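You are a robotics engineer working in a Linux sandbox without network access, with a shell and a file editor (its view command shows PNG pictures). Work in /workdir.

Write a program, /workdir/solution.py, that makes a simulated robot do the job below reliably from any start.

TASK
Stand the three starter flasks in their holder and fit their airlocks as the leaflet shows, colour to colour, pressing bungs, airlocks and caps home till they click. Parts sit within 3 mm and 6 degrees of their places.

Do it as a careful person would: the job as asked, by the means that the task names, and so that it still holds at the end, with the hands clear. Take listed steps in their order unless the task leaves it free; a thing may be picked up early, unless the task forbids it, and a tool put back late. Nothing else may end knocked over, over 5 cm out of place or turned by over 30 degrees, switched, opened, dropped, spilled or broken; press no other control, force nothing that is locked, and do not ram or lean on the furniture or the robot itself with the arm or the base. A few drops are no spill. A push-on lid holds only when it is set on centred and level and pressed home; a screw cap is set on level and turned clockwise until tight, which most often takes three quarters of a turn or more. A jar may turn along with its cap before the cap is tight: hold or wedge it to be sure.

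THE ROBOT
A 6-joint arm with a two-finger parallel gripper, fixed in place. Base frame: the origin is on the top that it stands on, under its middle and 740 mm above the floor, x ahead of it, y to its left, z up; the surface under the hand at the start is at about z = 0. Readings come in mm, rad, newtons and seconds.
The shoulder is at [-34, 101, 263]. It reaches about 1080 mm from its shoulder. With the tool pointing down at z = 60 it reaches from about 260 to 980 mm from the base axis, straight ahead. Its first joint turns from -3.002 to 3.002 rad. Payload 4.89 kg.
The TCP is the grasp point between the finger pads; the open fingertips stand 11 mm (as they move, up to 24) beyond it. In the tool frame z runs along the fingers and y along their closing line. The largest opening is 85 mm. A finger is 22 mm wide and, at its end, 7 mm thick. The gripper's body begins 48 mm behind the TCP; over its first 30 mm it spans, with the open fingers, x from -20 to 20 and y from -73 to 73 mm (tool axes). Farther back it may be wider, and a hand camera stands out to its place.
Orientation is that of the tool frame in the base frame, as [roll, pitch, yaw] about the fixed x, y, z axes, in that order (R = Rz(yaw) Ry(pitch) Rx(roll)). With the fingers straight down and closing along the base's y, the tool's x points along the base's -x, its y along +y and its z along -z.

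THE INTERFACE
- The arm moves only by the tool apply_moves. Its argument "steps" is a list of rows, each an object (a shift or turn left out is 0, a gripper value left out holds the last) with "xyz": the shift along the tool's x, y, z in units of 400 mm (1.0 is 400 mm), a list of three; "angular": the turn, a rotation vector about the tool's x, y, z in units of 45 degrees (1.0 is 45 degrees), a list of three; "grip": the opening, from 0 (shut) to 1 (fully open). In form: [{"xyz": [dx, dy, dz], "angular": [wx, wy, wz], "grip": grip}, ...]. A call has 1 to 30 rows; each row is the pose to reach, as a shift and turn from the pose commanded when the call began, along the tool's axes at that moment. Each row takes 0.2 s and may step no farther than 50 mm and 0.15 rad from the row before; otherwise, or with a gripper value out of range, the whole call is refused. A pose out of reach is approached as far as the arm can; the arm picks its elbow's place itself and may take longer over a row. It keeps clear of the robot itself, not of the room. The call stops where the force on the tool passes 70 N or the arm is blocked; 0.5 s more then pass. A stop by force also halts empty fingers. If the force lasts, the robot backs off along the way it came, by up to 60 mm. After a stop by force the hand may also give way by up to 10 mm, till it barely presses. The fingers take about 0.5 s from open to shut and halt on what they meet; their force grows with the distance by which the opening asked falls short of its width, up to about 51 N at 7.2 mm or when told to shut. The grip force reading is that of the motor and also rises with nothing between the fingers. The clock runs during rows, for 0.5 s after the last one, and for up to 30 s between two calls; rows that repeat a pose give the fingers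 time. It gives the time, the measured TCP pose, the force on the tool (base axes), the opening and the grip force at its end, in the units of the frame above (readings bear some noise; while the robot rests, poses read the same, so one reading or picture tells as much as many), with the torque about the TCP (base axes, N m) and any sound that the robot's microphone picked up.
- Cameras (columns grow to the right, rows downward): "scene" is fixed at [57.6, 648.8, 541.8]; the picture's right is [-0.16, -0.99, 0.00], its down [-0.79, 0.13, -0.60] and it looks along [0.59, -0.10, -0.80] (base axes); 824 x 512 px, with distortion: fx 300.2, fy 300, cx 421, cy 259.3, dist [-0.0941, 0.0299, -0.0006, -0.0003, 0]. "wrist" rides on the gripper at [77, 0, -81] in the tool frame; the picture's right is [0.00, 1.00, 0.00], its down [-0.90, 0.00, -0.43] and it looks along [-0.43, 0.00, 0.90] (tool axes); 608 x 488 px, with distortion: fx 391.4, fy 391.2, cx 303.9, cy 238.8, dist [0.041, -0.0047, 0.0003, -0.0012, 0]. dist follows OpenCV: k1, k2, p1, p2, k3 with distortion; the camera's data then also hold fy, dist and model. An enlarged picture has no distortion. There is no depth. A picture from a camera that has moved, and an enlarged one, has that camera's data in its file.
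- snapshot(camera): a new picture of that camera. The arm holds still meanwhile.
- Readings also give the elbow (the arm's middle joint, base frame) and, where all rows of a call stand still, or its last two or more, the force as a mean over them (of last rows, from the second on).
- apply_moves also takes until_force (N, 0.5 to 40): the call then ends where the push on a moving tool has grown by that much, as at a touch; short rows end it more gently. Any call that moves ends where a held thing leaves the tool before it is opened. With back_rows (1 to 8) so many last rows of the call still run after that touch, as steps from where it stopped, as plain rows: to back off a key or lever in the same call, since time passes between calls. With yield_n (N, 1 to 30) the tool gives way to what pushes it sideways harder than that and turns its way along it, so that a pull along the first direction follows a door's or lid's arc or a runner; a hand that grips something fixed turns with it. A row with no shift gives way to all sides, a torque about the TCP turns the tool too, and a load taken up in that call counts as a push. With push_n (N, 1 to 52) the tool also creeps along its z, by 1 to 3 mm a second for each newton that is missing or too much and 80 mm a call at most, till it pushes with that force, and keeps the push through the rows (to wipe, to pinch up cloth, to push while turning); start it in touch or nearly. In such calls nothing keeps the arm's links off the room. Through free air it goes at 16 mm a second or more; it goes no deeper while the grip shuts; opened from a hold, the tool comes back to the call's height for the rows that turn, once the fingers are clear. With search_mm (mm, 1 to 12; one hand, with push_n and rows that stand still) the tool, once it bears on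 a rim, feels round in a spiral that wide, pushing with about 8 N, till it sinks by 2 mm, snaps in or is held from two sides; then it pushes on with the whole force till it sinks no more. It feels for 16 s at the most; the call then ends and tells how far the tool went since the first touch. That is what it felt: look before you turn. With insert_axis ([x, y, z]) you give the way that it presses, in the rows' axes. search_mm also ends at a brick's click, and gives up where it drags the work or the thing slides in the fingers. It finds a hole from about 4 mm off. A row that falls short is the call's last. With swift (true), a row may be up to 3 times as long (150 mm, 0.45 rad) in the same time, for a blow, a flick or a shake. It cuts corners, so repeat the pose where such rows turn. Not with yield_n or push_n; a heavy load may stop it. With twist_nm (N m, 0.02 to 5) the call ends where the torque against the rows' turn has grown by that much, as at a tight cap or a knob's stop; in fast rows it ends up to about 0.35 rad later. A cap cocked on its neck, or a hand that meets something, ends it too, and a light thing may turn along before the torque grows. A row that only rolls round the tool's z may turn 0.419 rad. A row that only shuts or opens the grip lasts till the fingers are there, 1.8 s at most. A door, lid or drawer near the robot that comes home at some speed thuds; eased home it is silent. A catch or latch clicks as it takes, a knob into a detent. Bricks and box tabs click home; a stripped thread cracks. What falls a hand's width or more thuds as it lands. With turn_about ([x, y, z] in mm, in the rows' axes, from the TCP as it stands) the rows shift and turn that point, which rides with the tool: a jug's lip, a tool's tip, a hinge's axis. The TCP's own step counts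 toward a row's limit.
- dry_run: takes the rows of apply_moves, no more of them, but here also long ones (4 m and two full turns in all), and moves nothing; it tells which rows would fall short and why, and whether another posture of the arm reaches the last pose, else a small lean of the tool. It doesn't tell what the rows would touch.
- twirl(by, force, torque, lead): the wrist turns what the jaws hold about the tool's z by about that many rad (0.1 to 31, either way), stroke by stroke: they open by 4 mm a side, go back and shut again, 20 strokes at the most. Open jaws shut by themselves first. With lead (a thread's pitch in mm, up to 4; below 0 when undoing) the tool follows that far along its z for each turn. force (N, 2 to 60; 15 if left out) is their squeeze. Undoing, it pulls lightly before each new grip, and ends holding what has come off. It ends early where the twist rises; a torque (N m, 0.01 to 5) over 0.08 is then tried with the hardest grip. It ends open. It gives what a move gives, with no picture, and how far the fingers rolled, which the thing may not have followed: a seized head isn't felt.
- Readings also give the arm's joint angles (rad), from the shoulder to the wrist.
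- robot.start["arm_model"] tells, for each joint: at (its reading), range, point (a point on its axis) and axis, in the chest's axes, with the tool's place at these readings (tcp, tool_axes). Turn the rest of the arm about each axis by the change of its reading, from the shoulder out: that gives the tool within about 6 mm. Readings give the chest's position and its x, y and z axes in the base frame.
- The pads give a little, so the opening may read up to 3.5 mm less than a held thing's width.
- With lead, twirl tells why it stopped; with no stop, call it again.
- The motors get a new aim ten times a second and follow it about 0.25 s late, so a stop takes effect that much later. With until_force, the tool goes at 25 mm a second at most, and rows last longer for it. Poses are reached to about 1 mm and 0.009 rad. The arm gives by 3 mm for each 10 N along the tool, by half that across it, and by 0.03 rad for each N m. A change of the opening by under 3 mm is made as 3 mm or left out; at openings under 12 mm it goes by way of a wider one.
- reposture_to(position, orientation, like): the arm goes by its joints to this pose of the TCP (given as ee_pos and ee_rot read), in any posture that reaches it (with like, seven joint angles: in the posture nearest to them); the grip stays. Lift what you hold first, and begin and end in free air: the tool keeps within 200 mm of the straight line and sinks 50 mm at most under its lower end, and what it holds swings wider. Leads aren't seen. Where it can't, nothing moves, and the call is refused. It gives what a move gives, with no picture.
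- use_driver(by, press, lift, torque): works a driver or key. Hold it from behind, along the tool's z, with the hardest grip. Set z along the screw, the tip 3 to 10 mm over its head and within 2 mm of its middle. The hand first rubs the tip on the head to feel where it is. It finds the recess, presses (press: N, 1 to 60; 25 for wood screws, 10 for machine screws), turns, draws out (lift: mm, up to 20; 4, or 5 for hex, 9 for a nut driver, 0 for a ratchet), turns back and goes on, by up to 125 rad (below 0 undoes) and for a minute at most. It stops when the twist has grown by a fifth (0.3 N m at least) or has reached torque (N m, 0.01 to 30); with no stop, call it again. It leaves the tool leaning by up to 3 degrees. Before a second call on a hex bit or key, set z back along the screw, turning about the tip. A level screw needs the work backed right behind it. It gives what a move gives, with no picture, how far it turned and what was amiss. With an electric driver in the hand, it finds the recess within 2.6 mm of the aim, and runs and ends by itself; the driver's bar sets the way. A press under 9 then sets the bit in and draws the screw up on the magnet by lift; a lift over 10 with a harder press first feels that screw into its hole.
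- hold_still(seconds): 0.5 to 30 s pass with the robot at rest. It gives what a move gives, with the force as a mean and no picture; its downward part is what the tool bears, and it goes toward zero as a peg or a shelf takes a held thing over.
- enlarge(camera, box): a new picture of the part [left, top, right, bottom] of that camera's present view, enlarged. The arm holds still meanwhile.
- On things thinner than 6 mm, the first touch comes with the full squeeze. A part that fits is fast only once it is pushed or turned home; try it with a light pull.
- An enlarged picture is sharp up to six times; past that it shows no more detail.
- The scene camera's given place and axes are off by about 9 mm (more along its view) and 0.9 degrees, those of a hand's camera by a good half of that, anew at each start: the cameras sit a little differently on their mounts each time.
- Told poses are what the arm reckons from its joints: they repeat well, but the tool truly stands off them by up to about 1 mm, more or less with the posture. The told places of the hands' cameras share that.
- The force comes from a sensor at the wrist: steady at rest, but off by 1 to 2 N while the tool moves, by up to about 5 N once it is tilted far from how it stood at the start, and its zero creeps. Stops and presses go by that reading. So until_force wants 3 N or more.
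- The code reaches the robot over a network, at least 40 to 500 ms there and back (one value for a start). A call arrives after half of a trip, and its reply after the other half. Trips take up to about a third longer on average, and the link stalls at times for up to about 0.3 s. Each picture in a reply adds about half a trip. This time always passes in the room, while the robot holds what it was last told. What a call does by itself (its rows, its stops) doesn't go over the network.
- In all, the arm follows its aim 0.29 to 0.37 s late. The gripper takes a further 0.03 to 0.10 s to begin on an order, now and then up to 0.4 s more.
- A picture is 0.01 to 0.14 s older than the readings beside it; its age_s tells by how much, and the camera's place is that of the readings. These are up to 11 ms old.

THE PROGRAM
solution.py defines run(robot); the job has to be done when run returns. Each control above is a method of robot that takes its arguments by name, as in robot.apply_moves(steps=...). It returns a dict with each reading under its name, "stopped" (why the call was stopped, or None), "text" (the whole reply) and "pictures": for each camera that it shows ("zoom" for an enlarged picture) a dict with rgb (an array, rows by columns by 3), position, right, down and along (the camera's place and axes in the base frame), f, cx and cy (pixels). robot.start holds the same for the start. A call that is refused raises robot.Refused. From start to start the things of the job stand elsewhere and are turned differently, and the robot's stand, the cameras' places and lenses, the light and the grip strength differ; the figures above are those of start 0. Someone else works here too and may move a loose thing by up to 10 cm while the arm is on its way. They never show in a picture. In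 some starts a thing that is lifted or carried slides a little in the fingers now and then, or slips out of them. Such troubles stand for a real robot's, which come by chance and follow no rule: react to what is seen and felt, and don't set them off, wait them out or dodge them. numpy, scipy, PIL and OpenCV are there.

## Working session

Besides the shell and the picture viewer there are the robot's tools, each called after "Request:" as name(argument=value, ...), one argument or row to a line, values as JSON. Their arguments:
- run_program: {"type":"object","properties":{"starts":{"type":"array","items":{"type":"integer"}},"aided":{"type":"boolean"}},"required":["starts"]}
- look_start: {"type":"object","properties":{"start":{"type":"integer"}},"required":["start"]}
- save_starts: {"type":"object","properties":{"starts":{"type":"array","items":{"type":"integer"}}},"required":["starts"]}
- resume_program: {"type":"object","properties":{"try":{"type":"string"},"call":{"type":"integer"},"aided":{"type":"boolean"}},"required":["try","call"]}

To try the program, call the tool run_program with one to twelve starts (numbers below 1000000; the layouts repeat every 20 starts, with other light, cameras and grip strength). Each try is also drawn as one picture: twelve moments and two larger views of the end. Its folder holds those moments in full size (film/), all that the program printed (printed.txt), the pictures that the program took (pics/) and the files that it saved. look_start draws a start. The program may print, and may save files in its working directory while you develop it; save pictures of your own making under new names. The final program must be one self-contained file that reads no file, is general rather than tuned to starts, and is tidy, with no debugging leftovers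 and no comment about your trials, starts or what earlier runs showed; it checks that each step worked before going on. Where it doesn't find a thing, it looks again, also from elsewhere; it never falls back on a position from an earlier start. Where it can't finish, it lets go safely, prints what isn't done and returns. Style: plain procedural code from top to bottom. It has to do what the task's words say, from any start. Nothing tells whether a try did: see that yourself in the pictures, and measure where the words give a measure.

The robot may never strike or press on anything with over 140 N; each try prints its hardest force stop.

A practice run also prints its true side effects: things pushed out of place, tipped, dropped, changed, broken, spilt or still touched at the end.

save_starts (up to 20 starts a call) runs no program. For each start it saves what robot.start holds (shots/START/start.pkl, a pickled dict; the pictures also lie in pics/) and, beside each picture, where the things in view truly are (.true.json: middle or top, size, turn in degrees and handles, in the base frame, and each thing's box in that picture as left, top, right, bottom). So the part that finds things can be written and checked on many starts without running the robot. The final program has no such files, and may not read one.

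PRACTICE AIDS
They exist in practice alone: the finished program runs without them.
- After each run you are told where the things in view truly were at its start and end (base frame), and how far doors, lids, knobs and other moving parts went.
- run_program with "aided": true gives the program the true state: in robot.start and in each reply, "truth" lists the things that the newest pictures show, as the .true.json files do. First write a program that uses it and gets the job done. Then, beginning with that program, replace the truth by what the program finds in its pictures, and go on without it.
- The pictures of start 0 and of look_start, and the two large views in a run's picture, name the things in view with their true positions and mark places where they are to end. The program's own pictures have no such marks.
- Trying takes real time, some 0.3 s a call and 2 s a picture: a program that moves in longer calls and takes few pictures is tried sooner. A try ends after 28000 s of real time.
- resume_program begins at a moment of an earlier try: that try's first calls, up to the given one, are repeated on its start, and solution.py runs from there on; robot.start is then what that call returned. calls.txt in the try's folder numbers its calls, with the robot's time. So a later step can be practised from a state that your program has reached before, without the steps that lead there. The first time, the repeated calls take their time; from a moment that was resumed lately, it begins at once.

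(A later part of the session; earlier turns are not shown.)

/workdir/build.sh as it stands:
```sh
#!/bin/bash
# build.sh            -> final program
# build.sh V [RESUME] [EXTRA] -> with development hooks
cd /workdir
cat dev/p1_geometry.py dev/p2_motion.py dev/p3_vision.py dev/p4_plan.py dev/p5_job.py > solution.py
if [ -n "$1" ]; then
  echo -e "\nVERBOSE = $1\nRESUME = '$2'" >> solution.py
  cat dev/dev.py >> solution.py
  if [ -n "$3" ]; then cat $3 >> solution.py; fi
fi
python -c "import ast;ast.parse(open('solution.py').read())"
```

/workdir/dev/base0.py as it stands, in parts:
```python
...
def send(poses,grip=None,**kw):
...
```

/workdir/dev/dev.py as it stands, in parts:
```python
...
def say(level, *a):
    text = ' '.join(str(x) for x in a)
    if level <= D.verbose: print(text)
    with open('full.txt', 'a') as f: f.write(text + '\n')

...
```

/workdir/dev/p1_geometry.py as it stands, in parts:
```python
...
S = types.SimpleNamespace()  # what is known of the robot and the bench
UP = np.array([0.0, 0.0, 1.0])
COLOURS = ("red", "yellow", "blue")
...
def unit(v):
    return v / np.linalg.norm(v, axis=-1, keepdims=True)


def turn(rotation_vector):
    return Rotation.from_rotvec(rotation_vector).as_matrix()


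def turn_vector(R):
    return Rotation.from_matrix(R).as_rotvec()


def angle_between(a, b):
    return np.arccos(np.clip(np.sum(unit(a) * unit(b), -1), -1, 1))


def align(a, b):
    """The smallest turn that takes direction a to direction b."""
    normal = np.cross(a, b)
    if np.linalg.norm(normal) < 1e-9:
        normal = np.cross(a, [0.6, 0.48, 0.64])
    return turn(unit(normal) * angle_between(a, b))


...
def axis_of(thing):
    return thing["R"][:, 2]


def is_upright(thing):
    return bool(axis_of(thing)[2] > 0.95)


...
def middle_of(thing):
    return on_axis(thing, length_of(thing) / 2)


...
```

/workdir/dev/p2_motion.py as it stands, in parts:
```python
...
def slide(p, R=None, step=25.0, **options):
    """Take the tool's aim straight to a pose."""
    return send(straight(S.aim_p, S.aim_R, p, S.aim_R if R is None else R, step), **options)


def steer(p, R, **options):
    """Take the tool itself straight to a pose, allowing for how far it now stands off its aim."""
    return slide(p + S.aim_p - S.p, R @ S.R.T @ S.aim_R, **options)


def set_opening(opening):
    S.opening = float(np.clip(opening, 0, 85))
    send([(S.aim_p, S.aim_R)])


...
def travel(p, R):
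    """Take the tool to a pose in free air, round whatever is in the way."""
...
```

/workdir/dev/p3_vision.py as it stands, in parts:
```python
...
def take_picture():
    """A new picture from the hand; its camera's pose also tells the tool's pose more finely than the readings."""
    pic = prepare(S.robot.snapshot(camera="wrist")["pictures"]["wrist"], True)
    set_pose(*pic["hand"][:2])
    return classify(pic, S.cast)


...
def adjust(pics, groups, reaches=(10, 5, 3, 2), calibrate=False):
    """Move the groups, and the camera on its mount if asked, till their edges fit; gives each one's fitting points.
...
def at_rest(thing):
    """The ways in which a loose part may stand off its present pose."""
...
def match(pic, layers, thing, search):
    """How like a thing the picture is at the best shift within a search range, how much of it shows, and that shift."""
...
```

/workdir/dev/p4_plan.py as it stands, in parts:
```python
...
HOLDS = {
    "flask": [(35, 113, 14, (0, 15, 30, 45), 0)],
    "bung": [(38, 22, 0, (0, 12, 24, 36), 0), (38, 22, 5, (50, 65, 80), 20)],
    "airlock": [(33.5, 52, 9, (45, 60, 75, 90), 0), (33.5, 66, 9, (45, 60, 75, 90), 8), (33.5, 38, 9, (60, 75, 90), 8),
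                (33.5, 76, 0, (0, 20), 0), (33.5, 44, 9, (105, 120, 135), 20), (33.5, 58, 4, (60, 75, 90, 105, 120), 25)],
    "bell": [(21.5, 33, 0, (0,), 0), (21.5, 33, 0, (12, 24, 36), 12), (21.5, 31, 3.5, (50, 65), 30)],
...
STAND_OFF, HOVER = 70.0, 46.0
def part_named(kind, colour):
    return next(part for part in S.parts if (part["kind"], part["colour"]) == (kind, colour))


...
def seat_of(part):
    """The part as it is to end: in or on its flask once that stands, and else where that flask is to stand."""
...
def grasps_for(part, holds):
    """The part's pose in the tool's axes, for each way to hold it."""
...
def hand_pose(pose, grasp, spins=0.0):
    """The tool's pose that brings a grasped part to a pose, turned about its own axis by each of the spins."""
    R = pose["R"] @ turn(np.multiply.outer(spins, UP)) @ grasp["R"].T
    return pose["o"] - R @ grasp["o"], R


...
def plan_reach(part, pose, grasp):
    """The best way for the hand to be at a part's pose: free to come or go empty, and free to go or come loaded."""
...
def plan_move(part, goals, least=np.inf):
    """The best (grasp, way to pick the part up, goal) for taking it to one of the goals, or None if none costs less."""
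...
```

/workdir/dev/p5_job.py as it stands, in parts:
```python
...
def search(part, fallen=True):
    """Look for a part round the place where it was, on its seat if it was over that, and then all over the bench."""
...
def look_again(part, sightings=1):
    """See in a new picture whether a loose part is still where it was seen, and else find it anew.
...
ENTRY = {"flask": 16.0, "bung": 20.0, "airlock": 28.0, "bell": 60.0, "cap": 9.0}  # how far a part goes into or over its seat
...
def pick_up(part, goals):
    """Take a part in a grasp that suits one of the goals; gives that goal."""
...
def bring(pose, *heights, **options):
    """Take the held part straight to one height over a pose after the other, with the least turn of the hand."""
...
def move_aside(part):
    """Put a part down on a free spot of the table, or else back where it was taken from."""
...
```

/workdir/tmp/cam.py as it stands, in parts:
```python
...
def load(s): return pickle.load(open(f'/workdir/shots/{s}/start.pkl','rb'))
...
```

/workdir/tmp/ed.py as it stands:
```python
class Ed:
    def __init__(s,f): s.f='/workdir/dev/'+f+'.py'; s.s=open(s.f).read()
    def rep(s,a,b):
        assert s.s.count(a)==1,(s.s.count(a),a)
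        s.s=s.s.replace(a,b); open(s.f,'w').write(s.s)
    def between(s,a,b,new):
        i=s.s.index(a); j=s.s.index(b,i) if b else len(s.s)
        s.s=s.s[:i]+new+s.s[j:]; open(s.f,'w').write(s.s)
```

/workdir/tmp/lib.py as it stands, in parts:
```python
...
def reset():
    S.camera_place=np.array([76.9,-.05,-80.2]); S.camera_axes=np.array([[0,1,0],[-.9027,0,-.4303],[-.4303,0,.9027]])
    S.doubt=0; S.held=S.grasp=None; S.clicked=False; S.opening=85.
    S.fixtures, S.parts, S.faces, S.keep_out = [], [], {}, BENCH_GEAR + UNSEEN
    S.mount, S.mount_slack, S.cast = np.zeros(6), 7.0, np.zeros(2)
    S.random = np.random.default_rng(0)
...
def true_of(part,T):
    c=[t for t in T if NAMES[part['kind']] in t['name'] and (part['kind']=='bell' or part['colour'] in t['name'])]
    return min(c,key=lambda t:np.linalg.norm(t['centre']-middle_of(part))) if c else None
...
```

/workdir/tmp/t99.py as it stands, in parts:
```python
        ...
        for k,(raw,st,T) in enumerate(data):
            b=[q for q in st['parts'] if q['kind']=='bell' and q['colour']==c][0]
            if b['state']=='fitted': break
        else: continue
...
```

```bash
cd /workdir; sed -i "s/b=\[q for q in st\['parts'\] if q\['kind'\]=='bell' and q\['colour'\]==c\]\[0\]/b=[q for q in st['parts'] if q['kind']=='bell' and q['colour']==c]/; s/if b\['state'\]=='fitted': break/if b and b[0]['state']=='fitted': break/" tmp/t99.py; python tmp/t99.py '06[1-8]_*' '07[034]_*'
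```

```text
red plumb 37 after drop [-0.39 -0.06] [0.86 1.  ] end [-0.37 -0.06] [0.84 0.9 ] change [0.52 0.41]
red lean 41 after drop [-0.46 -0.12] [0.75 0.91] end [-0.44 -0.13] [0.86 0.81] change [0.49 0.47]
yellow plumb 57 after drop [-0.55  0.4 ] [1.08 1.08] end [-0.45  0.38] [1.12 1.14] change [0.65 0.64]
yellow lean 23 after drop [-0.04 -0.22] [1.04 0.85] end [ 0.14 -0.18] [1.42 0.89] change [0.77 0.55]
blue plumb 70 after drop [-0.55  0.08] [0.75 0.93] end [-0.53  0.12] [0.77 0.97] change [0.51 0.51]
blue lean 10 after drop [-0.23  0.17] [0.76 0.5 ] end [-0.11  0.31] [0.73 0.48] change [0.32 0.54]
068_start147 red [ 0.71 -2.92  2.87  0.   -1.55  2.5   0.   -0.    0.  ]
074_start1027 blue [ 0.28 -2.82 -2.83  0.   -2.11 -2.12  0.    0.   -0.  ]
074_start1030 yellow [ 4.4  -3.52  1.6   4.   -2.52  1.6   4.    0.    0.  ]
061_start77 yellow [ 7.56 -3.37  1.83  5.   -3.37  1.83  5.   -0.21  0.  ]
066_start114 yellow [28.83 -2.9  -2.14  4.   -2.9  -2.14  4.   -0.41  0.  ]
066_start54 yellow [28.54  2.53  0.7   4.    3.16 -0.01  4.   -0.41 -0.  ]
073_start1021 red [ 0.43 -0.63 -3.08  0.   -0.13 -2.22  0.    0.   -0.01]
066_start131 yellow [ 7.46 -2.59  1.58  5.   -2.59  1.58  5.   -0.21  0.  ]
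070_start143 red [24.4   1.38 -2.6   0.    2.17 -2.1   0.    0.41 -0.01]
068_start150 yellow [ 5.28 -1.44  2.64  4.   -0.44  2.64  4.    0.01 -0.01]
073_start1000 yellow [ 5.17 -1.78  1.7   5.   -0.19  2.99  5.    0.   -0.  ]
068_start144 blue [ 0.23  0.01 -0.03  0.   -2.37  1.81  0.   -0.   -0.  ]
061_start67 blue [ 0.31  0.02  2.82  0.    0.72  2.11  0.   -0.01 -0.  ]
066_start95 yellow [27.55  0.36 -0.76  4.    2.66  0.33  4.   -0.4   0.  ]
074_start1035 yellow [28.05  0.68 -0.13  4.    2.62  0.3   4.   -0.4  -0.  ]
061_start64 yellow [28.86  1.86 -0.28  4.    2.39 -1.08  4.   -0.41  0.01]
062_start83 yellow [ 4.46 -2.28  1.22  4.   -2.28  1.22  4.    0.    0.  ]
068_start149 yellow [ 4.64 -0.78 -2.46  5.   -0.78 -2.46  5.   -0.   -0.  ]
061_start66 yellow [ 4.67 -1.87  1.74  4.   -1.87  1.74  4.   -0.   -0.  ]
073_start1023 yellow [ 4.88 -1.57 -0.02  4.   -2.54  0.24  4.    0.   -0.  ]
068_start151 yellow [ 7.34 -0.24 -0.48  4.   -2.46 -0.61  4.   -0.2   0.  ]
074_start1028 yellow [ 4.82 -1.53  1.98  4.   -1.53  1.98  4.    0.    0.  ]
068_start140 yellow [ 4.91 -0.58 -1.9   4.   -1.95 -1.53  4.    0.01  0.  ]
068_start147 blue [ 0.24 -1.23 -0.73  0.   -1.49 -1.7   0.   -0.    0.  ]
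068_start145 red [12.22 -0.69  2.13  0.   -0.69  0.72  0.    0.21  0.01]
070_start155 blue [ 0.13 -2.23 -0.13  0.   -2.23 -0.13  0.   -0.   -0.  ]
062_start84 red [ 0.16 -1.84 -0.76  0.   -1.46 -1.69  0.    0.   -0.  ]
068_start151 blue [ 0.23 -1.98  0.26  0.   -2.11 -0.73  0.   -0.    0.  ]
074_start1029 red [23.6  -1.12  1.58  0.   -0.4   2.19  0.    0.4   0.  ]
066_start85 red [11.6  -0.72 -0.72  0.   -2.1  -0.72  0.    0.2   0.  ]
```

```bash
cd /workdir; grep '== fit bell' runs/074_start1027/full.txt; grep -A32 '== fit bell' runs/074_start1027/full.txt | head -36; cat > tmp/x_drop.py <<'E'

def experiment():
    part = max([p for p in S.parts if p['kind'] == 'bell' and p['state'] == 'loose'],
               key=lambda b: min(np.linalg.norm(middle_of(o) - middle_of(b)) for o in S.parts if o is not b))
    res = {}
    spot = dict(part, state='loose', drawback=0)
    HOLDS['bell'] = HOLDS['bell'][:1]
    pick_up(part, [spot])
    R0 = S.aim_R
    home = S.aim_p - HOVER * UP
    S.held['state'] = 'loose'; g = S.grasp; S.held = S.grasp = None
    slide(home + 1 * UP); set_opening(39.5); slide(home + 70 * UP)
    for trial in range(60):
        v = trial % 5
        pics = [take_picture()]
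        adjust(pics, [at_rest(part)], (12, 6, 3, 2))
        if trial: 
            d = (part['o'] - before) @ R0
            res.setdefault(last, []).append(d[:2]); say(1, trial, last, d, true_of(part)['tilt'])
            if true_of(part)['tilt'] > 20: break
        up = 4 if v == 2 else 0
        p = np.r_[(part['o'] - R0 @ g['o'])[:2], home[2] + up]
        slide(p + 30 * UP); steer(p, R0); set_opening(0)
        before = part['o'] + ((S.p - part['o']) @ R0[:, 1]) * R0[:, 1] - S.p
        drop = {2: 25, 4: 1}.get(v, 29)
        slide(S.aim_p + 45 * UP); slide(S.aim_p - (45 - drop) * UP)
        before = (before + S.p) * (1, 1, 0) + part['o'] * (0, 0, 1)
        if v == 1: set_opening(19.0); set_opening(22.5)
        if v == 3: set_opening(20.5)
        set_opening(39.5)
        slide(np.r_[S.aim_p[:2], home[2] + 70])
        last = v
    for v, d in res.items():
        d = np.array(d); print(v, len(d), d.mean(0).round(2).tolist(), d.std(0).round(2).tolist(), np.abs(d - d.mean(0)).max().round(2))
E
```

```text
== fit bell blue call 180 t 335.2 cpu 45
== fit bell yellow call 195 t 358.4 cpu 45
== fit bell red call 210 t 380.2 cpu 46
== fit bell blue call 180 t 335.2 cpu 45
  plan bell: lean -0 lowest 33 cost 0+0 open 39.5 away [-0. -0. 70.]
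    181 t339.4 n13  p [316.9 688.1 127.1] off [-0.7  0.3  0.2] F [ 0.8 -0.8 -0.7] T [0.13, 0.09, 0.0] w 39.2  
  look 182: moved 0 [bell est [316.9 688.5  21. ] tilt 0.0 err [-0.1 -0.5 -0. ] true tilt 0 z [0.0, 42.0]]
    183 t341.3 n3  p [317.7 687.   91.7] off [-0.4 -0.4  0.9] F [ 0.  -0.6 -0.4] T [0.09, 0.0, 0.01] w 39.2  
    184 t343.6 n2 {'until_force': 8} p [316.8 689.1  56.6] off [-0.5  0.1  0.6] F [ 0.6 -0.4  0. ] T [0.05, 0.1, 0.01] w 39.2  
    185 t344.8 n1  p [316.8 689.1  56.8] off [-0.5  0.1  0.8] F [ 0.3 -0.4  0.5] T [0.07, 0.04, 0.02] w 22.1  
    186 t346.3 n3  p [316.7 689.1 102.4] off [-0.6  0.1  0.4] F [-0.1 -0.5 -0.8] T [0.1, -0.02, -0.01] w 22.1 h [316.6 689.1  45.6]  
    187 t349.2 n10  p [143.6 648.3 296.3] off [-0.2 -0.2  0.7] F [-0.1  0.3  0.4] T [-0.03, -0.02, 0.02] w 22.1 h [143.2 648.2 239.5]  
  load 188: shift [ 0.3  0.2 -0.9] turn [0. 0. 0.] [bell est [143.1 648.9 261.7] tilt 0.4 err [ 0.1 -0.1  0.7] true tilt 0 z [240.0, 282.0]] [blue airlock est [143.8 648.1 176.9] tilt 0.0 err [-0.2  0.1 -0.1] true tilt 0 z [130.0, 224.0]]
    189 t350.9 n1  p [144.3 647.4 284.7] off [ 0.1 -0.5  0.9] F [0.1 0.4 0.2] T [-0.02, 0.01, 0.03] w 22.1 h [144.8 647.2 228.8]  
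    190 t352.9 n3 {'until_force': 4} p [143.7 648.5 260.2] off [ 0.3 -0.2  1.4] F [ 0.8 -0.7 -0.4] T [0.1, 0.12, 0.01] w 22.1 h [143.9 648.7 204.3]  
    191 t354.2 n1 {'until_force': 4} p [143.7 648.5 249.8] off [0.4 0.1 1.4] F [ 0.4 -0.6  0.5] T [0.1, 0.06, 0.01] w 22.1 h [144.2 648.2 193.9]  
    192 t355.2 n1 {'until_force': 4} p [142.6 647.8 248.9] off [-0.6 -0.3  1.6] F [ 0.4 -0.5 -0.5] T [0.08, 0.05, 0.0] w 22.1 h [143.1 647.5 193. ]  
    193 t356.5 n1  p [142.7 647.7 248.9] off [-0.5 -0.4  1.6] F [ 0.7 -0.5 -0.6] T [0.08, 0.1, 0.01] w 39.7  
    194 t358.4 n5  p [143.1 647.9 318.5] off [-0.2 -0.2  1.2] F [ 0.4 -0.1 -0.1] T [0.03, 0.07, 0.0] w 39.7  
  done NO CLICK [bell est [143.8 648.1 184.9] tilt 0.0 err [ 3.8  0.1 -0.1] true tilt 0 z [164.0, 206.0]]
  plan bell: lean -0 lowest 33 cost 0+0 open 39.5 away [ 0. -0. 70.]
== fit bell yellow call 195 t 358.4 cpu 45
  plan bell: lean -0 lowest 33 cost 0+0 open 39.5 away [ 0. -0. 70.]
    196 t361.1 n6  p [211.4 816.  127.5] off [-0.2 -0.1  0.6] F [ 0.1 -0.7 -0.8] T [0.1, 0.02, 0.01] w 39.7  
  look 197: moved 0 [bell est [211.4 816.9  21. ] tilt 0.0 err [ 0.4 -0.1 -0. ] true tilt 0 z [0.0, 42.0]]
    198 t362.9 n2  p [211.3 816.1  92.2] off [-0.5 -0.4  1. ] F [ 0.3 -0.4 -0.2] T [0.06, 0.05, 0.03] w 39.7  
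    199 t365.1 n2 {'until_force': 8} p [211.  817.2  57. ] off [-0.9 -0.1  1.1] F [ 0.1 -0.1 -0.3] T [0.0, 0.01, 0.01] w 39.7  
    200 t366.4 n1  p [211.  817.2  57. ] off [-0.9 -0.1  1.1] F [ 0.2 -0.3 -0.1] T [0.03, 0.01, 0.01] w 22.1  
    201 t367.9 n3  p [211.4 817.1 103.5] off [-0.5 -0.2  1.6] F [ 0.3 -1.   0.7] T [0.16, 0.04, 0.0] w 22.1 h [211.4 817.1  46.5]  
    202 t371.0 n11  p [135.9 553.4 299.1] off [ 0.3 -0.8  1.5] F [ 0.4 -0.4  0.1] T [0.07, 0.07, 0.0] w 22.1 h [138.4 549.9 242.3]  
  load 203: shift [ 0.2  0.2 -1. ] turn [0. 0. 0.] [bell est [137.5 552.2 264. ] tilt 4.3 err [0.5 0.2 1. ] true tilt 4 z [241.0, 285.0]] [yellow airlock est [137.2 550.4 178.9] tilt 4.6 err [ 0.2  0.4 -0.1] true tilt 4 z [131.0, 228.0]]
    204 t372.6 n1  p [131.9 556.3 286.1] off [ 0.3 -0.9  0.9] F [ 0.7 -0.5  0.4] T [0.06, 0.1, 0.01] w 22.1 h [134.9 552.9 230.3]  
    205 t374.7 n3 {'until_force': 4} p [133.  556.7 262. ] off [0.5 0.1 1.3] F [ 0.9 -1.1  1. ] T [0.18, 0.13, 0.0] w 22.1 h [136.1 552.9 206.2]  
    206 t376.0 n1 {'until_force': 4} p [134.9 551.8 251.7] off [ 0.1 -0.6  1.3] F [ 0.3 -0.7  0.8] T [0.11, 0.06, 0.02] w 22.1 h [137.8 548.5 195.8]  
    207 t377.0 n1 {'until_force': 4} p [135.7 552.2 250.7] off [ 0.5 -0.7  1.2] F [-0.4 -0.4  0.6] T [0.06, -0.06, 0.03] w 22.1 h [138.8 548.4 194.9]  
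    208 t378.3 n1  p [135.6 552.3 250.7] off [ 0.4 -0.6  1.2] F [-0.3 -0.5  0.8] T [0.08, -0.04, 0.03] w 39.7  
    209 t380.2 n5  p [132.7 557.1 320.4] off [ 0.5 -0.3  1.1] F [ 0.2 -0.6 -0.5] T [0.09, 0.03, 0.0] w 39.7  
  done NO CLICK [bell est [136.8 550.9 186.8] tilt 4.6 err [-0.2 -0.1 -0.2] true tilt 4 z [165.0, 209.0]]
  plan bell: lean 12 lowest 33 cost 15+8 open 39.5 away [10.3 10.3 68.5]
```

```bash
cd /workdir; ./build.sh 0 /workdir/runs/074_start1027/log/c0180.pkl tmp/x_drop.py; echo ok
```

```text
ok
```

Request:
resume_program(
  try="074_start1027",
  call=180,
  aided=true,
)

```text
start 1027: the program crashed; ended at 336 s after 0 calls; force stops 0; side effects: none; picture: runs/075_start1027/film.png
truly, at the start (base frame, mm): red taped flask middle [281.0, 426.0, 70.0], turned 117.0 degrees; white airlock bell middle [317.0, 689.0, 21.0], turned -64.0 degrees; yellow taped flask middle [107.0, 292.0, 70.0], turned 91.0 degrees; white airlock bell middle [211.0, 817.0, 21.0], turned -80.0 degrees; blue taped flask middle [-5.0, 458.0, 70.0], turned 36.0 degrees; white airlock bell middle [-199.0, 721.0, 21.0], turned 72.0 degrees; red bung middle [230.0, 573.0, 17.0], turned -34.0 degrees; red banded airlock middle [292.0, 773.0, 17.0], turned 173.0 degrees; red dust cap middle [-3.0, 696.0, 6.0], turned 165.0 degrees; yellow bung middle [25.0, 980.0, 16.0], turned -142.0 degrees; yellow banded airlock middle [-118.0, 904.0, 17.0], turned 152.0 degrees; yellow dust cap middle [109.0, 761.0, 6.0], turned -109.0 degrees; blue bung middle [95.0, 886.0, 16.0], turned 71.0 degrees; blue banded airlock middle [18.0, 599.0, 17.0], turned -93.0 degrees; blue dust cap middle [116.0, 964.0, 6.0], turned -55.0 degrees; airlock leaflet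 middle [-182.0, 436.0, 133.0], turned 90.0 degrees
truly, at the end (base frame, mm): red taped flask middle [143.0, 432.0, 76.0], turned 129.0 degrees; white airlock bell middle [317.0, 689.0, 21.0], turned -64.0 degrees; yellow taped flask middle [142.0, 544.0, 78.0], turned 172.0 degrees; white airlock bell middle [211.0, 817.0, 21.0], turned -80.0 degrees; blue taped flask middle [144.0, 648.0, 76.0], turned 30.0 degrees; white airlock bell middle [-199.0, 721.0, 21.0], turned 72.0 degrees; red bung middle [143.0, 432.0, 142.0], turned -4.0 degrees; red banded airlock middle [143.0, 432.0, 177.0], turned -36.0 degrees; red dust cap middle [-3.0, 696.0, 6.0], turned 165.0 degrees; yellow bung middle [139.0, 548.0, 144.0], turned -78.0 degrees; yellow banded airlock middle [137.0, 550.0, 179.0], turned 9.0 degrees; yellow dust cap middle [109.0, 761.0, 6.0], turned -109.0 degrees; blue bung middle [144.0, 648.0, 142.0], turned 67.0 degrees; blue banded airlock middle [144.0, 648.0, 177.0], turned 163.0 degrees; blue dust cap middle [116.0, 964.0, 6.0], turned -55.0 degrees; airlock leaflet middle [-182.0, 436.0, 133.0], turned 90.0 degrees
Traceback (most recent call last):
  File "solution.py", line 1866, in run
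    (experiment if "experiment" in globals() else lambda: (work(), finish()))()
    ~~~~~~~~~~~~~~~~~~~~~~~~~~~~~~~~~~~~~~~~~~~~~~~~~~~~~~~~~~~~~~~~~~~~~~~~~^^
  File "solution.py", line 1888, in experiment
    pick_up(part, [spot])
    ~~~~~~~^^^^^^^^^^^^^^
  File "solution.py", line 1452, in pick_up
    raise Trouble("there is no room to take it")
<run_path>.Trouble: there is no room to take it
```

```bash
cd /workdir; python - <<'E'
s=open('tmp/x_drop.py').read()
i=s.index("    part = max("); j=s.index("    res = {}")
s=s[:i]+"    part = part_named('bell', 'blue')\n"+s[j:]
open('tmp/x_drop.py','w').write(s)
E
./build.sh 0 /workdir/runs/074_start1027/log/c0180.pkl tmp/x_drop.py; echo ok
```

```text
ok
```

Request:
resume_program(
  try="074_start1027",
  call=180,
  aided=true,
)

```text
start 1027: the program ran to its end; ended at 374 s after 28 calls; force stops 0; side effects: none; picture: runs/076_start1027/film.png
truly, at the start (base frame, mm): red taped flask middle [281.0, 426.0, 70.0], turned 117.0 degrees; white airlock bell middle [317.0, 689.0, 21.0], turned -64.0 degrees; yellow taped flask middle [107.0, 292.0, 70.0], turned 91.0 degrees; white airlock bell middle [211.0, 817.0, 21.0], turned -80.0 degrees; blue taped flask middle [-5.0, 458.0, 70.0], turned 36.0 degrees; white airlock bell middle [-199.0, 721.0, 21.0], turned 72.0 degrees; red bung middle [230.0, 573.0, 17.0], turned -34.0 degrees; red banded airlock middle [292.0, 773.0, 17.0], turned 173.0 degrees; red dust cap middle [-3.0, 696.0, 6.0], turned 165.0 degrees; yellow bung middle [25.0, 980.0, 16.0], turned -142.0 degrees; yellow banded airlock middle [-118.0, 904.0, 17.0], turned 152.0 degrees; yellow dust cap middle [109.0, 761.0, 6.0], turned -109.0 degrees; blue bung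 middle [95.0, 886.0, 16.0], turned 71.0 degrees; blue banded airlock middle [18.0, 599.0, 17.0], turned -93.0 degrees; blue dust cap middle [116.0, 964.0, 6.0], turned -55.0 degrees; airlock leaflet middle [-182.0, 436.0, 133.0], turned 90.0 degrees
truly, at the end (base frame, mm): red taped flask middle [143.0, 432.0, 76.0], turned 129.0 degrees; white airlock bell middle [328.0, 732.0, 11.0], turned -22.0 degrees; yellow taped flask middle [142.0, 544.0, 78.0], turned 172.0 degrees; white airlock bell middle [211.0, 817.0, 21.0], turned -80.0 degrees; blue taped flask middle [144.0, 648.0, 76.0], turned 30.0 degrees; white airlock bell middle [-199.0, 721.0, 21.0], turned 72.0 degrees; red bung middle [143.0, 432.0, 142.0], turned -4.0 degrees; red banded airlock middle [143.0, 432.0, 177.0], turned -36.0 degrees; red dust cap middle [-3.0, 696.0, 6.0], turned 165.0 degrees; yellow banded airlock middle [137.0, 550.0, 179.0], turned 9.0 degrees; yellow dust cap middle [109.0, 761.0, 6.0], turned -109.0 degrees; blue bung middle [144.0, 648.0, 142.0], turned 67.0 degrees; blue banded airlock middle [144.0, 648.0, 177.0], turned 163.0 degrees; blue dust cap middle [116.0, 964.0, 6.0], turned -55.0 degrees; airlock stand middle [-22.0, 845.0, 18.0], turned 90.0 degrees
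0 1 [0.07, -0.67] [0.0, 0.0] 0.0
1 1 [0.97, 4.25] [0.0, 0.0] 0.0
```

```bash
cd /workdir; cat > tmp/x_drop.py <<'E'

VARIANTS = [dict(), dict(open=70), dict(up=4), dict(drop=1), dict(up=-8, drop=29), dict(pre=17.0)]
def experiment():
    part = part_named('bell', 'blue')
    res = {}
    move_aside(part)
    R0 = S.aim_R if angle_between(S.aim_R[:, 2], -UP) < 0.01 else align(S.aim_R[:, 2], -UP) @ S.aim_R
    g = grasps_for(part, HOLDS['bell'][:1])[0]
    last = None
    for trial in range(72):
        V = VARIANTS[trial % len(VARIANTS)]
        S.opening = 39.5
        travel(part['o'] - R0 @ g['o'] + 70 * UP, R0)
        pics = [take_picture()]
        adjust(pics, [at_rest(part)], (12, 6, 3, 2))
        fell = true_of(part)['tilt'] > 20
        if last is not None:
            d = (part['o'] - before) @ R0
            res.setdefault(last, []).append(d[:2] * (np.nan if fell else 1)); say(1, trial, last, d, true_of(part)['tilt'])
        last = None
        if fell:
            try:
                search(part)
                for _ in range(3):
                    if not is_upright(part): move_aside(part)
            except Trouble as t:
                print('lost', t); break
            continue
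        up = V.get('up', 0)
        p = part['o'] - R0 @ g['o'] + up * UP
        slide(p + 30 * UP); steer(p, R0); set_opening(0)
        before = part['o'] + ((S.p - part['o']) @ R0[:, 1]) * R0[:, 1] - S.p
        drop = V.get('drop', 29 - up)
        slide(S.aim_p + 45 * UP); slide(S.aim_p - (45 - drop) * UP)
        before = (before + S.p) * (1, 1, 0) + part['o'] * (0, 0, 1)
        if 'pre' in V: set_opening(V['pre'])
        set_opening(V.get('open', 39.5))
        slide(S.aim_p + 50 * UP)
        last = trial % len(VARIANTS)
    for v, d in res.items():
        d = np.array(d); print(VARIANTS[v], len(d), 'fell', np.isnan(d[:, 0]).sum(), np.nanmean(d, 0).round(2).tolist(), np.nanstd(d, 0).round(2).tolist(), np.sort(np.linalg.norm(d, axis=1)).round(1))
E
./build.sh 0 /workdir/runs/074_start1027/log/c0180.pkl tmp/x_drop.py; echo ok
```

```text
ok
```

Request:
resume_program(
  try="074_start1027",
  call=180,
  aided=true,
)

```text
start 1027: the program crashed; ended at 1223 s after 632 calls; force stops 0; side effects: none; picture: runs/077_start1027/film.png
truly, at the start (base frame, mm): red taped flask middle [281.0, 426.0, 70.0], turned 117.0 degrees; white airlock bell middle [317.0, 689.0, 21.0], turned -64.0 degrees; yellow taped flask middle [107.0, 292.0, 70.0], turned 91.0 degrees; white airlock bell middle [211.0, 817.0, 21.0], turned -80.0 degrees; blue taped flask middle [-5.0, 458.0, 70.0], turned 36.0 degrees; white airlock bell middle [-199.0, 721.0, 21.0], turned 72.0 degrees; red bung middle [230.0, 573.0, 17.0], turned -34.0 degrees; red banded airlock middle [292.0, 773.0, 17.0], turned 173.0 degrees; red dust cap middle [-3.0, 696.0, 6.0], turned 165.0 degrees; yellow bung middle [25.0, 980.0, 16.0], turned -142.0 degrees; yellow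 banded airlock middle [-118.0, 904.0, 17.0], turned 152.0 degrees; yellow dust cap middle [109.0, 761.0, 6.0], turned -109.0 degrees; blue bung middle [95.0, 886.0, 16.0], turned 71.0 degrees; blue banded airlock middle [18.0, 599.0, 17.0], turned -93.0 degrees; blue dust cap middle [116.0, 964.0, 6.0], turned -55.0 degrees; airlock leaflet middle [-182.0, 436.0, 133.0], turned 90.0 degrees
truly, at the end (base frame, mm): red taped flask middle [143.0, 432.0, 76.0], turned 129.0 degrees; white airlock bell middle [343.0, 341.0, 21.0], turned 17.0 degrees; yellow taped flask middle [142.0, 544.0, 78.0], turned 172.0 degrees; white airlock bell middle [211.0, 817.0, 21.0], turned -80.0 degrees; blue taped flask middle [144.0, 648.0, 76.0], turned 30.0 degrees; white airlock bell middle [-199.0, 721.0, 21.0], turned 72.0 degrees; red bung middle [143.0, 432.0, 142.0], turned -4.0 degrees; red banded airlock middle [143.0, 432.0, 177.0], turned -36.0 degrees; red dust cap middle [-3.0, 696.0, 6.0], turned 165.0 degrees; yellow bung middle [139.0, 548.0, 144.0], turned -78.0 degrees; yellow banded airlock middle [137.0, 550.0, 179.0], turned 9.0 degrees; yellow dust cap middle [109.0, 761.0, 6.0], turned -109.0 degrees; blue bung middle [144.0, 648.0, 142.0], turned 67.0 degrees; blue banded airlock middle [144.0, 648.0, 177.0], turned 163.0 degrees; blue dust cap middle [116.0, 964.0, 6.0], turned -55.0 degrees
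Traceback (most recent call last):
  File "solution.py", line 1866, in run
    (experiment if "experiment" in globals() else lambda: (work(), finish()))()
    ~~~~~~~~~~~~~~~~~~~~~~~~~~~~~~~~~~~~~~~~~~~~~~~~~~~~~~~~~~~~~~~~~~~~~~~~~^^
  File "solution.py", line 1893, in experiment
    travel(part['o'] - R0 @ g['o'] + 70 * UP, R0)
    ~~~~~~^^^^^^^^^^^^^^^^^^^^^^^^^^^^^^^^^^^^^^^
  File "solution.py", line 481, in travel
    raise Trouble(f"the arm was stopped on its way ({S.reply['stopped'] or 'out of reach'})")
<run_path>.Trouble: the arm was stopped on its way (out of reach)
```

```bash
cd /workdir; grep -E '^[0-9]+ [0-9] \[' runs/077_start1027/full.txt | sort -k2,2n -k1,1n -s | awk '{k=$2; $1="";$2=""; a[k]=a[k] " |" $0} END{for(k in a) print k, a[k]}' | sed 's/ *-\?0\. *\]/]/g' | sort; tail -5 runs/077_start1027/full.txt | cut -c1-200
```

```text
0  |  [ 0.3 -0.5] 0 |  [-0.1 -0.6] 0 |  [-0.3 -1.] 0 |  [ 0.2 -0.5] 0 |  [-2.8 -0.5] 90 |  [1.4 0.7] 0 |  [-0.1 -0.5] 0
1  |  [-0.3 -0.6] 0 |  [-0.1 -0.2] 0 |  [-1.6 0.3] 0 |  [-0.1 -0.4] 0 |  [-0.4 -0.8] 0 |  [-0. 0.7] 0 |  [ 0.7 -0.6] 0 |  [ 0.2 2.8] 90
2  |  [ 0. -1.4] 0 |  [-4.6 -1.3] 0 |  [ 2.7 3.7] 90 |  [ 0.1 -0.5] 0 |  [-1.6 1.2] 0 |  [-0.8 -1.1] 0 |  [-3.2 -2.7] 0 |  [ 2.6 -4.4] 90
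3  |  [-0.4 -0.4] 0 |  [ 1.4 -1.3] 0 |  [ 0.6 -0.5] 0 |  [ 0.1 -0.6] 0 |  [ 0.6 -0.6] 0 |  [ 6.3 4.9] 0
4  |  [-1.9 3.2] 90 |  [ 6.6 9.9] 0 |  [-0.1 -0.9] 0 |  [-0.4 -0.7] 0 |  [ 0.1 -1.] 0 |  [ 0.2 -0.6] 0 |  [3.6 0.9] 90 |  [-0.3 -0.4] 0
5  |  [-2.3 -0.] 90 |  [ 0. -0.4] 0 |  [-0.5 0.9] 90 |  [-0.4 -0.5] 0 |  [-0.3 -0.3] 0 |  [-0.2 1.1] 0
    808 t1218.0 n2  p [341.8 342.8 116.7] off [-0.5  0.  -0.1] F [ 1.4 -0.4 -0.9] T [0.06, 0.21, 0.01] w 0.0  
    809 t1219.3 n2  p [342.3 342.9  73.1] off [0.  0.1 0.3] F [ 0.7  0.1 -0.5] T [-0.01, 0.09, 0.01] w 0.0  
    810 t1220.8 n1  p [342.3 342.8  73. ] off [0.  0.  0.2] F [ 0.6  0.  -0.7] T [0.0, 0.07, 0.01] w 40.0  
    811 t1222.0 n2  p [342.3 342.8 122.8] off [0. 0. 0.] F [ 0.9  0.3 -0.4] T [-0.05, 0.12, -0.01] w 40.0  
    812 t1223.1 n1  p [341.5 343.5 124.1] off [0. 0. 0.] F [ 0.5  0.2 -0.6] T [-0.02, 0.06, -0.01] w 40.0  
```

```bash
cd /workdir; cat > tmp/x_drop.py <<'E'

VARIANTS = [dict(), dict(level=1), dict(level=1, tilt=0.02), dict(level=1, grip=18.5), dict(level=1, open=85)]
def experiment():
    part = part_named('bell', 'blue')
    res = {}
    move_aside(part)
    R0 = align(S.aim_R[:, 2], -UP) @ S.aim_R
    home = part['o'].copy()
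    g = grasps_for(part, HOLDS['bell'][:1])[0]
    last = None
    for trial in range(120):
        V = VARIANTS[trial % len(VARIANTS)]
        S.opening = 39.5
        slide(part['o'] - R0 @ g['o'] + 60 * UP, R0)
        pics = [take_picture()]
        adjust(pics, [at_rest(part)], (12, 6, 3, 2))
        fell = true_of(part)['tilt'] > 20
        if last is not None:
            d = (part['o'] - before) @ R0
            res.setdefault(last, []).append(np.r_[d[:2] * (np.nan if fell else 1), tilts]); say(1, trial, last, d, true_of(part)['tilt'], np.degrees(tilts).round(2).tolist())
        last = None
        if fell or np.linalg.norm(true_of(part)['centre'] - middle_of(part)) > 3:
            try:
                search(part)
                for _ in range(3):
                    if not is_upright(part): move_aside(part)
                R0 = align(S.aim_R[:, 2], -UP) @ S.aim_R
                look_again(part)
                grasp, pick, _ = plan_move(part, [dict(part, drawback=0)])
                p, R0 = hand_pose(part, g, pick['spin']); travel(p + 60 * UP, R0)
                home = part['o'].copy()
            except Exception as t:
                print('lost', repr(t)); break
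            continue
        p = part['o'] - R0 @ g['o']
        slide(p + 25 * UP); steer(p, R0); set_opening(V.get('grip', 0))
        Rg = S.R
        before = part['o'] + ((S.p - part['o']) @ R0[:, 1]) * R0[:, 1] - S.p
        drop = 14
        q = home - R0 @ g['o'] + drop * UP
        send([(q + 30 * UP, R0)] * 2 + [(q + 15 * UP, R0), (q, R0)])
        want = turn(V.get('tilt', 0) * R0[:, 1]) @ Rg
        n = 0
        while V.get('level') and n < 5 and np.linalg.norm((turn_vector(S.R @ want.T))[:2]) > 0.002:
            steer(S.p, want); n += 1
        tilts = np.r_[(turn_vector(S.R @ Rg.T) @ R0)[:2], (turn_vector(Rg @ R0.T) @ R0)[:2], np.radians(n)]
        before = (before + S.p) * (1, 1, 0) + part['o'] * (0, 0, 1)
        set_opening(V.get('open', 39.5))
        last = trial % len(VARIANTS)
    pickle.dump(res, open('drop.pkl', 'wb'))
    for v, d in res.items():
        d = np.array(d); m = np.nanmedian(d[:, :2], 0)
        print(VARIANTS[v], len(d), 'fell', np.isnan(d[:, 0]).sum(), m.round(2).tolist(), np.sort(np.linalg.norm(d[:, :2] - m, axis=1)).round(1), np.degrees(d[:, 2:]).std(0).round(2).tolist())
E
./build.sh 0 /workdir/runs/074_start1027/log/c0180.pkl tmp/x_drop.py; echo ok
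```

```text
ok
```

Request:
resume_program(
  try="074_start1027",
  call=180,
  aided=true,
)

```text
start 1027: the program ran to its end; ended at 661 s after 229 calls; force stops 0; side effects: none; picture: runs/078_start1027/film.png
truly, at the start (base frame, mm): red taped flask middle [281.0, 426.0, 70.0], turned 117.0 degrees; white airlock bell middle [317.0, 689.0, 21.0], turned -64.0 degrees; yellow taped flask middle [107.0, 292.0, 70.0], turned 91.0 degrees; white airlock bell middle [211.0, 817.0, 21.0], turned -80.0 degrees; blue taped flask middle [-5.0, 458.0, 70.0], turned 36.0 degrees; white airlock bell middle [-199.0, 721.0, 21.0], turned 72.0 degrees; red bung middle [230.0, 573.0, 17.0], turned -34.0 degrees; red banded airlock middle [292.0, 773.0, 17.0], turned 173.0 degrees; red dust cap middle [-3.0, 696.0, 6.0], turned 165.0 degrees; yellow bung middle [25.0, 980.0, 16.0], turned -142.0 degrees; yellow banded airlock middle [-118.0, 904.0, 17.0], turned 152.0 degrees; yellow dust cap middle [109.0, 761.0, 6.0], turned -109.0 degrees; blue bung middle [95.0, 886.0, 16.0], turned 71.0 degrees; blue banded airlock middle [18.0, 599.0, 17.0], turned -93.0 degrees; blue dust cap middle [116.0, 964.0, 6.0], turned -55.0 degrees; airlock leaflet middle [-182.0, 436.0, 133.0], turned 90.0 degrees
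truly, at the end (base frame, mm): red taped flask middle [143.0, 432.0, 76.0], turned 129.0 degrees; white airlock bell middle [366.0, 254.0, 11.0], turned -175.0 degrees; yellow taped flask middle [142.0, 544.0, 78.0], turned 172.0 degrees; white airlock bell middle [211.0, 817.0, 21.0], turned -80.0 degrees; blue taped flask middle [144.0, 648.0, 76.0], turned 30.0 degrees; white airlock bell middle [-199.0, 721.0, 21.0], turned 72.0 degrees; red bung middle [143.0, 432.0, 142.0], turned -4.0 degrees; red banded airlock middle [143.0, 432.0, 177.0], turned -36.0 degrees; red dust cap middle [-3.0, 696.0, 6.0], turned 165.0 degrees; yellow bung middle [139.0, 548.0, 144.0], turned -78.0 degrees; yellow banded airlock middle [137.0, 550.0, 179.0], turned 9.0 degrees; yellow dust cap middle [109.0, 761.0, 6.0], turned -109.0 degrees; blue bung middle [144.0, 648.0, 142.0], turned 67.0 degrees; blue banded airlock middle [144.0, 648.0, 177.0], turned 163.0 degrees; blue dust cap middle [116.0, 964.0, 6.0], turned -55.0 degrees; long dip tube middle [206.0, -108.0, 128.0], turned 90.0 degrees
lost Trouble('the fingers met something')
{} 4 fell 2 [0.53, -0.56] [0.4 0.4 nan nan] [0.23, 0.26, 0.13, 0.14, 0.0]
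{'level': 1} 2 fell 0 [-0.03, -0.42] [0.4 0.4] [0.0, 0.06, 0.0, 0.2, 0.5]
solution.py:1932: RuntimeWarning: All-NaN slice encountered
  d = np.array(d); m = np.nanmedian(d[:, :2], 0)
{'level': 1, 'tilt': 0.02} 3 fell 3 [nan, nan] [nan nan nan] [0.14, 0.12, 0.0, 0.21, 1.89]
{'level': 1, 'open': 85} 3 fell 0 [0.33, -0.44] [0.4 0.5 0.7] [0.08, 0.08, 0.1, 0.12, 2.16]
```

```bash
cd /workdir; grep -E '^[0-9]+ [0-9] \[|SEARCH|RECOV' runs/078_start1027/full.txt
```

```text
1 0 [ 0.9 -0.6  0. ] 0 [-0.0, -0.52, 0.03, 0.11, 0.0]
2 1 [-0.3 -0.7  0. ] 0 [0.0, 0.0, 0.09, 0.11, 1.0]
3 2 [ 7. -4.  0.] 90 [0.01, 1.15, 0.09, 0.23, 1.0]
  SEARCH bell 220
5 4 [-0.3 -0.4 -0. ] 0 [0.17, -0.17, 0.03, -0.11, 5.0]
6 0 [ 0.1 -0.5  0. ] 0 [0.0, 0.0, 0.09, -0.17, 0.0]
7 1 [ 0.2 -0.2  0. ] 0 [-0.0, 0.11, 0.09, -0.29, 0.0]
8 2 [ 0.7 -0.2  0. ] 90 [-0.0, 0.92, 0.09, -0.29, 5.0]
  SEARCH bell 283
10 4 [ 0.3 -0.1  0. ] 0 [0.0, 0.0, -0.21, 0.0, 0.0]
11 0 [-4.5  2.6 -0. ] 90 [-0.53, 0.17, 0.32, -0.17, 0.0]
  SEARCH bell 322
13 2 [-4.8 -0.8 -0. ] 90 [-0.3, 1.2, 0.09, 0.0, 5.0]
  SEARCH bell 359
15 4 [ 0.6 -0.8  0. ] 0 [0.0, -0.0, -0.09, -0.29, 1.0]
16 0 [1.1 6.6 0. ] 90 [0.0, 0.0, -0.02, 0.11, 0.0]
  SEARCH bell 399
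```

```bash
cd /workdir; cat > tmp/t100.py <<'E'
exec(open('/workdir/tmp/t97.py').read().split("if __name__")[0])
import re
reset()
num=lambda s:np.array(s.split(),float)
A=[];Y=[]
for run in sorted(sum([glob.glob('runs/'+a) for a in sys.argv[1:]],[])):
    if not os.path.exists(run+'/full.txt'): continue
    look=None
    for l in open(run+'/full.txt'):
        m=re.match(r'  look (\d+): moved 0 \[bell est \[(.*?)\] tilt \S+ err \[(.*?)\]',l)
        if m: look=m
        m=re.match(r'  load (\d+): shift \[(.*?)\] turn \[(.*?)\] \[bell est \[(.*?)\] tilt \S+ err \[(.*?)\].*\[(\w+) airlock est \[(.*?)\] tilt (\S+) err \[(.*?)\]',l)
        if m and look:
            raw,st,T=pickle.load(open(f'{run}/log/p{int(m[1]):04d}.pkl','rb')); R=st['R']
            R0=pickle.load(open(f'{run}/log/p{int(look[1]):04d}.pkl','rb'))[1]['R']
            A.append(np.r_[num(look[3])@R0,num(m[2]),num(m[5])@R,num(m[9])@R,np.degrees(angle_between(R[:,2],-UP))])
    fs=sorted(glob.glob(run+'/log/p*.pkl')); raw,st,T=pickle.load(open(fs[-1],'rb'))
    P=np.array([t['centre'] for t in T if t['name'].startswith('yellow') and t['centre'][2]>72],float)
    if len(P)==4:
        ax=unit(np.r_[np.polyfit(P[:,2],P[:,:2],1)[0],1]); fl=[q for q in st['parts'] if q['kind']=='flask' and q['colour']=='yellow'][0]
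        Y.append(np.degrees(np.r_[(ax@st['holder']['R'])[:2],((axis_of(fl)-ax)@st['holder']['R'])[:2]]))
A=np.array(A); A=A[(A[:,-1]<8)&(abs(A[:,3:6]).max(1)<3)]
print(len(A)); print('look err, shift, bell err, airlock err\n',A.mean(0),'\n',A.std(0))
Y=np.array(Y); print('yellow axis, est err',Y.mean(0),Y.std(0))
E
python tmp/t100.py '06[68]_*' '07[034]_*'
```

```text
108
look err, shift, bell err, airlock err
 [-0.14  0.02  0.    0.26 -0.01 -0.54  0.2  -0.04 -0.38 -0.18 -0.04  0.31  1.73] 
 [0.61 0.6  0.01 0.59 0.13 0.83 0.62 0.59 0.8  0.61 0.59 0.37 2.01]
yellow axis, est err [ 3.48  2.8  -0.02  0.09] [0.3  0.4  0.19 0.21]
```

```bash
cd /workdir; python - <<'E'
import sys
sys.path.insert(0,'/workdir/tmp')
from ed import Ed
e=Ed('p5_job')
e.rep('''    S.grasp = dict(grasp, o=grasp["o"] + (p - S.p) @ S.R * (1, 0, 1), tries=0, origin=dict(part))
''','''    shift, twist = (p - S.p) @ S.R * (1, 0, 1), turn(turn_vector(S.R.T @ R) * (0, 1, 0))  # the pads set the rest right
    S.grasp = dict(grasp, o=twist @ grasp["o"] + shift, R=twist @ grasp["R"], tries=0, origin=dict(part))
''')
e.rep('''        for pose, heights in ((seat_of(part), (ENTRY[kind] + 4, 40)), (seat, [1]), (seat, [0])):
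            if not bring(pose, *heights, until_force=4):
                break
''','''        hang_bell(part, seat)
''')
e.rep('''def lower():
''','''def hang_bell(part, pose):
    """Lower a bell into its airlock and true it up there: it lands without a hop only if it falls square."""
    free = bring(seat_of(part), ENTRY["bell"] + 4, 40, until_force=4)
    for _ in range(8):
        if not free or angle_between(axis_of(part), axis_of(pose)) < 0.0025 and np.linalg.norm(part["o"] - pose["o"]) < 0.8:
            break
        free = bring(pose, 0, until_force=4)


def lower():
''')
e=Ed('p4_plan')
e.rep("unit(UP - 0.3 * axis_of(goal))","unit(UP - 0.4 * axis_of(goal))")
E
cat > tmp/x_drop.py <<'E'

VARIANTS = [dict(), dict(grip=18.5), dict(open=85)]
def experiment():
    res = {}
    trial = 0
    for colour in COLOURS[::-1] * 2:
      try:
        part = part_named('bell', colour)
        search(part)
        move_aside(part)
        HOLDS['bell'] = HOLDS['bell']
        g = grasps_for(part, HOLDS['bell'][:1])[0]
        fresh, last = True, None
        while trial < 120:
            if fresh:
                for _ in range(3):
                    if not is_upright(part): move_aside(part)
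                pick = plan_reach(part, part, g)
                p, R0 = hand_pose(part, g, pick['spin']); S.opening = 39.5; travel(p + 60 * UP, R0)
                home, fresh = part['o'].copy(), False
            V = VARIANTS[trial % len(VARIANTS)]
            S.opening = 39.5
            slide(part['o'] - R0 @ g['o'] + 60 * UP, R0)
            pics = [take_picture()]
            adjust(pics, [at_rest(part)], (12, 6, 3, 2))
            fell = true_of(part)['tilt'] > 20
            if last is not None:
                d = (part['o'] - before) @ R0
                res.setdefault(last, []).append(np.r_[d[:2] * (np.nan if fell else 1), tilts]); say(1, trial, last, d, true_of(part)['tilt'], np.degrees(tilts).round(2).tolist())
            last = None
            if fell or np.linalg.norm(true_of(part)['centre'] - middle_of(part)) > 3:
                search(part); fresh = True
                continue
            p = part['o'] - R0 @ g['o']
            slide(p + 25 * UP); steer(p, R0); set_opening(V.get('grip', 0))
            Rg = S.R
            before = part['o'] + ((S.p - part['o']) @ R0[:, 1]) * R0[:, 1] - S.p
            drop = 14
            q = home - R0 @ g['o'] + drop * UP
            send([(q + 30 * UP, R0)] * 2 + [(q + 15 * UP, R0), (q, R0)])
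            want = turn((turn_vector(Rg @ R0.T) @ R0[:, 1]) * R0[:, 1]) @ R0
            n = 0
            while n < 7 and np.linalg.norm((turn_vector(S.R @ want.T))[:2]) > 0.0025:
                steer(S.p, want); n += 1
            tilts = np.r_[(turn_vector(S.R @ want.T) @ R0)[:2], (turn_vector(Rg @ R0.T) @ R0)[:2], np.radians(n)]
            before = (before + S.p) * (1, 1, 0) + part['o'] * (0, 0, 1)
            set_opening(V.get('open', 39.5))
            last = trial % len(VARIANTS); trial += 1
        break
      except Exception as t:
        print('lost', repr(t)); S.held = S.grasp = None; set_opening(60); slide(S.aim_p + 100 * UP)
    pickle.dump(res, open('drop.pkl', 'wb'))
    for v, d in res.items():
        d = np.array(d); m = np.nanmedian(d[:, :2], 0)
        print(VARIANTS[v], len(d), 'fell', np.isnan(d[:, 0]).sum(), m.round(2).tolist(), np.sort(np.linalg.norm(d[:, :2] - m, axis=1)).round(1), np.degrees(d[:, 2:]).std(0).round(2).tolist())
E
./build.sh 0 /workdir/runs/074_start1027/log/c0180.pkl tmp/x_drop.py; echo ok
```

```text
ok
```

Request:
resume_program(
  try="074_start1027",
  call=180,
  aided=true,
)

```text
start 1027: the program ran to its end; ended at 2465 s after 1591 calls; force stops 0; side effects: none; picture: runs/079_start1027/film.png
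truly, at the start (base frame, mm): red taped flask middle [281.0, 426.0, 70.0], turned 117.0 degrees; white airlock bell middle [317.0, 689.0, 21.0], turned -64.0 degrees; yellow taped flask middle [107.0, 292.0, 70.0], turned 91.0 degrees; white airlock bell middle [211.0, 817.0, 21.0], turned -80.0 degrees; blue taped flask middle [-5.0, 458.0, 70.0], turned 36.0 degrees; white airlock bell middle [-199.0, 721.0, 21.0], turned 72.0 degrees; red bung middle [230.0, 573.0, 17.0], turned -34.0 degrees; red banded airlock middle [292.0, 773.0, 17.0], turned 173.0 degrees; red dust cap middle [-3.0, 696.0, 6.0], turned 165.0 degrees; yellow bung middle [25.0, 980.0, 16.0], turned -142.0 degrees; yellow banded airlock middle [-118.0, 904.0, 17.0], turned 152.0 degrees; yellow dust cap middle [109.0, 761.0, 6.0], turned -109.0 degrees; blue bung middle [95.0, 886.0, 16.0], turned 71.0 degrees; blue banded airlock middle [18.0, 599.0, 17.0], turned -93.0 degrees; blue dust cap middle [116.0, 964.0, 6.0], turned -55.0 degrees; airlock leaflet middle [-182.0, 436.0, 133.0], turned 90.0 degrees
truly, at the end (base frame, mm): red taped flask middle [143.0, 432.0, 76.0], turned 129.0 degrees; white airlock bell middle [332.0, 315.0, 11.0], turned 160.0 degrees; yellow taped flask middle [142.0, 544.0, 78.0], turned 172.0 degrees; white airlock bell middle [359.0, 185.0, 11.0], turned 75.0 degrees; blue taped flask middle [144.0, 648.0, 76.0], turned 30.0 degrees; white airlock bell middle [324.0, 461.0, 21.0], turned 82.0 degrees; red bung middle [143.0, 432.0, 142.0], turned -4.0 degrees; red banded airlock middle [143.0, 432.0, 177.0], turned -36.0 degrees; red dust cap middle [-3.0, 696.0, 6.0], turned 165.0 degrees; yellow bung middle [139.0, 548.0, 144.0], turned -78.0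 degrees; yellow banded airlock middle [137.0, 550.0, 179.0], turned 9.0 degrees; yellow dust cap middle [109.0, 761.0, 6.0], turned -109.0 degrees; blue bung middle [144.0, 648.0, 142.0], turned 67.0 degrees; blue banded airlock middle [144.0, 648.0, 177.0], turned 163.0 degrees; blue dust cap middle [116.0, 964.0, 6.0], turned -55.0 degrees
lost Trouble('the arm was stopped on its way (out of reach)')
lost Trouble('the arm was stopped on its way (out of reach)')
{} 40 fell 8 [-0.01, -0.16] [0.  0.  0.1 0.1 0.1 0.1 0.2 0.2 0.3 0.3 0.3 0.4 0.4 0.4 0.5 0.5 0.5 0.6 0.6 0.6 0.6 0.6 0.8 0.8 0.8 1.  1.1 1.1 1.4 1.5 1.6 2.8 nan nan nan nan nan nan nan nan] [0.12, 0.14, 0.12, 0.15, 3.28]
{'grip': 18.5} 40 fell 4 [0.08, -0.01] [0.  0.1 0.1 0.1 0.1 0.1 0.1 0.1 0.1 0.2 0.2 0.2 0.2 0.3 0.3 0.3 0.3 0.3 0.3 0.4 0.4 0.4 0.4 0.4 0.5 0.5 0.6 0.6 0.6 0.7 0.7 0.9 2.3 2.3 2.5 5.4 nan nan nan nan] [0.12, 0.11, 0.15, 0.14, 3.01]
{'open': 85} 39 fell 4 [0.08, -0.07] [0.  0.  0.1 0.1 0.1 0.1 0.2 0.2 0.2 0.2 0.2 0.2 0.2 0.2 0.3 0.3 0.3 0.3 0.3 0.3 0.3 0.4 0.4 0.4 0.5 0.5 0.9 0.9 1.  1.2 1.3 1.5 2.1 2.4 6.9 nan nan nan nan] [0.12, 0.11, 0.11, 0.13, 2.54]
```

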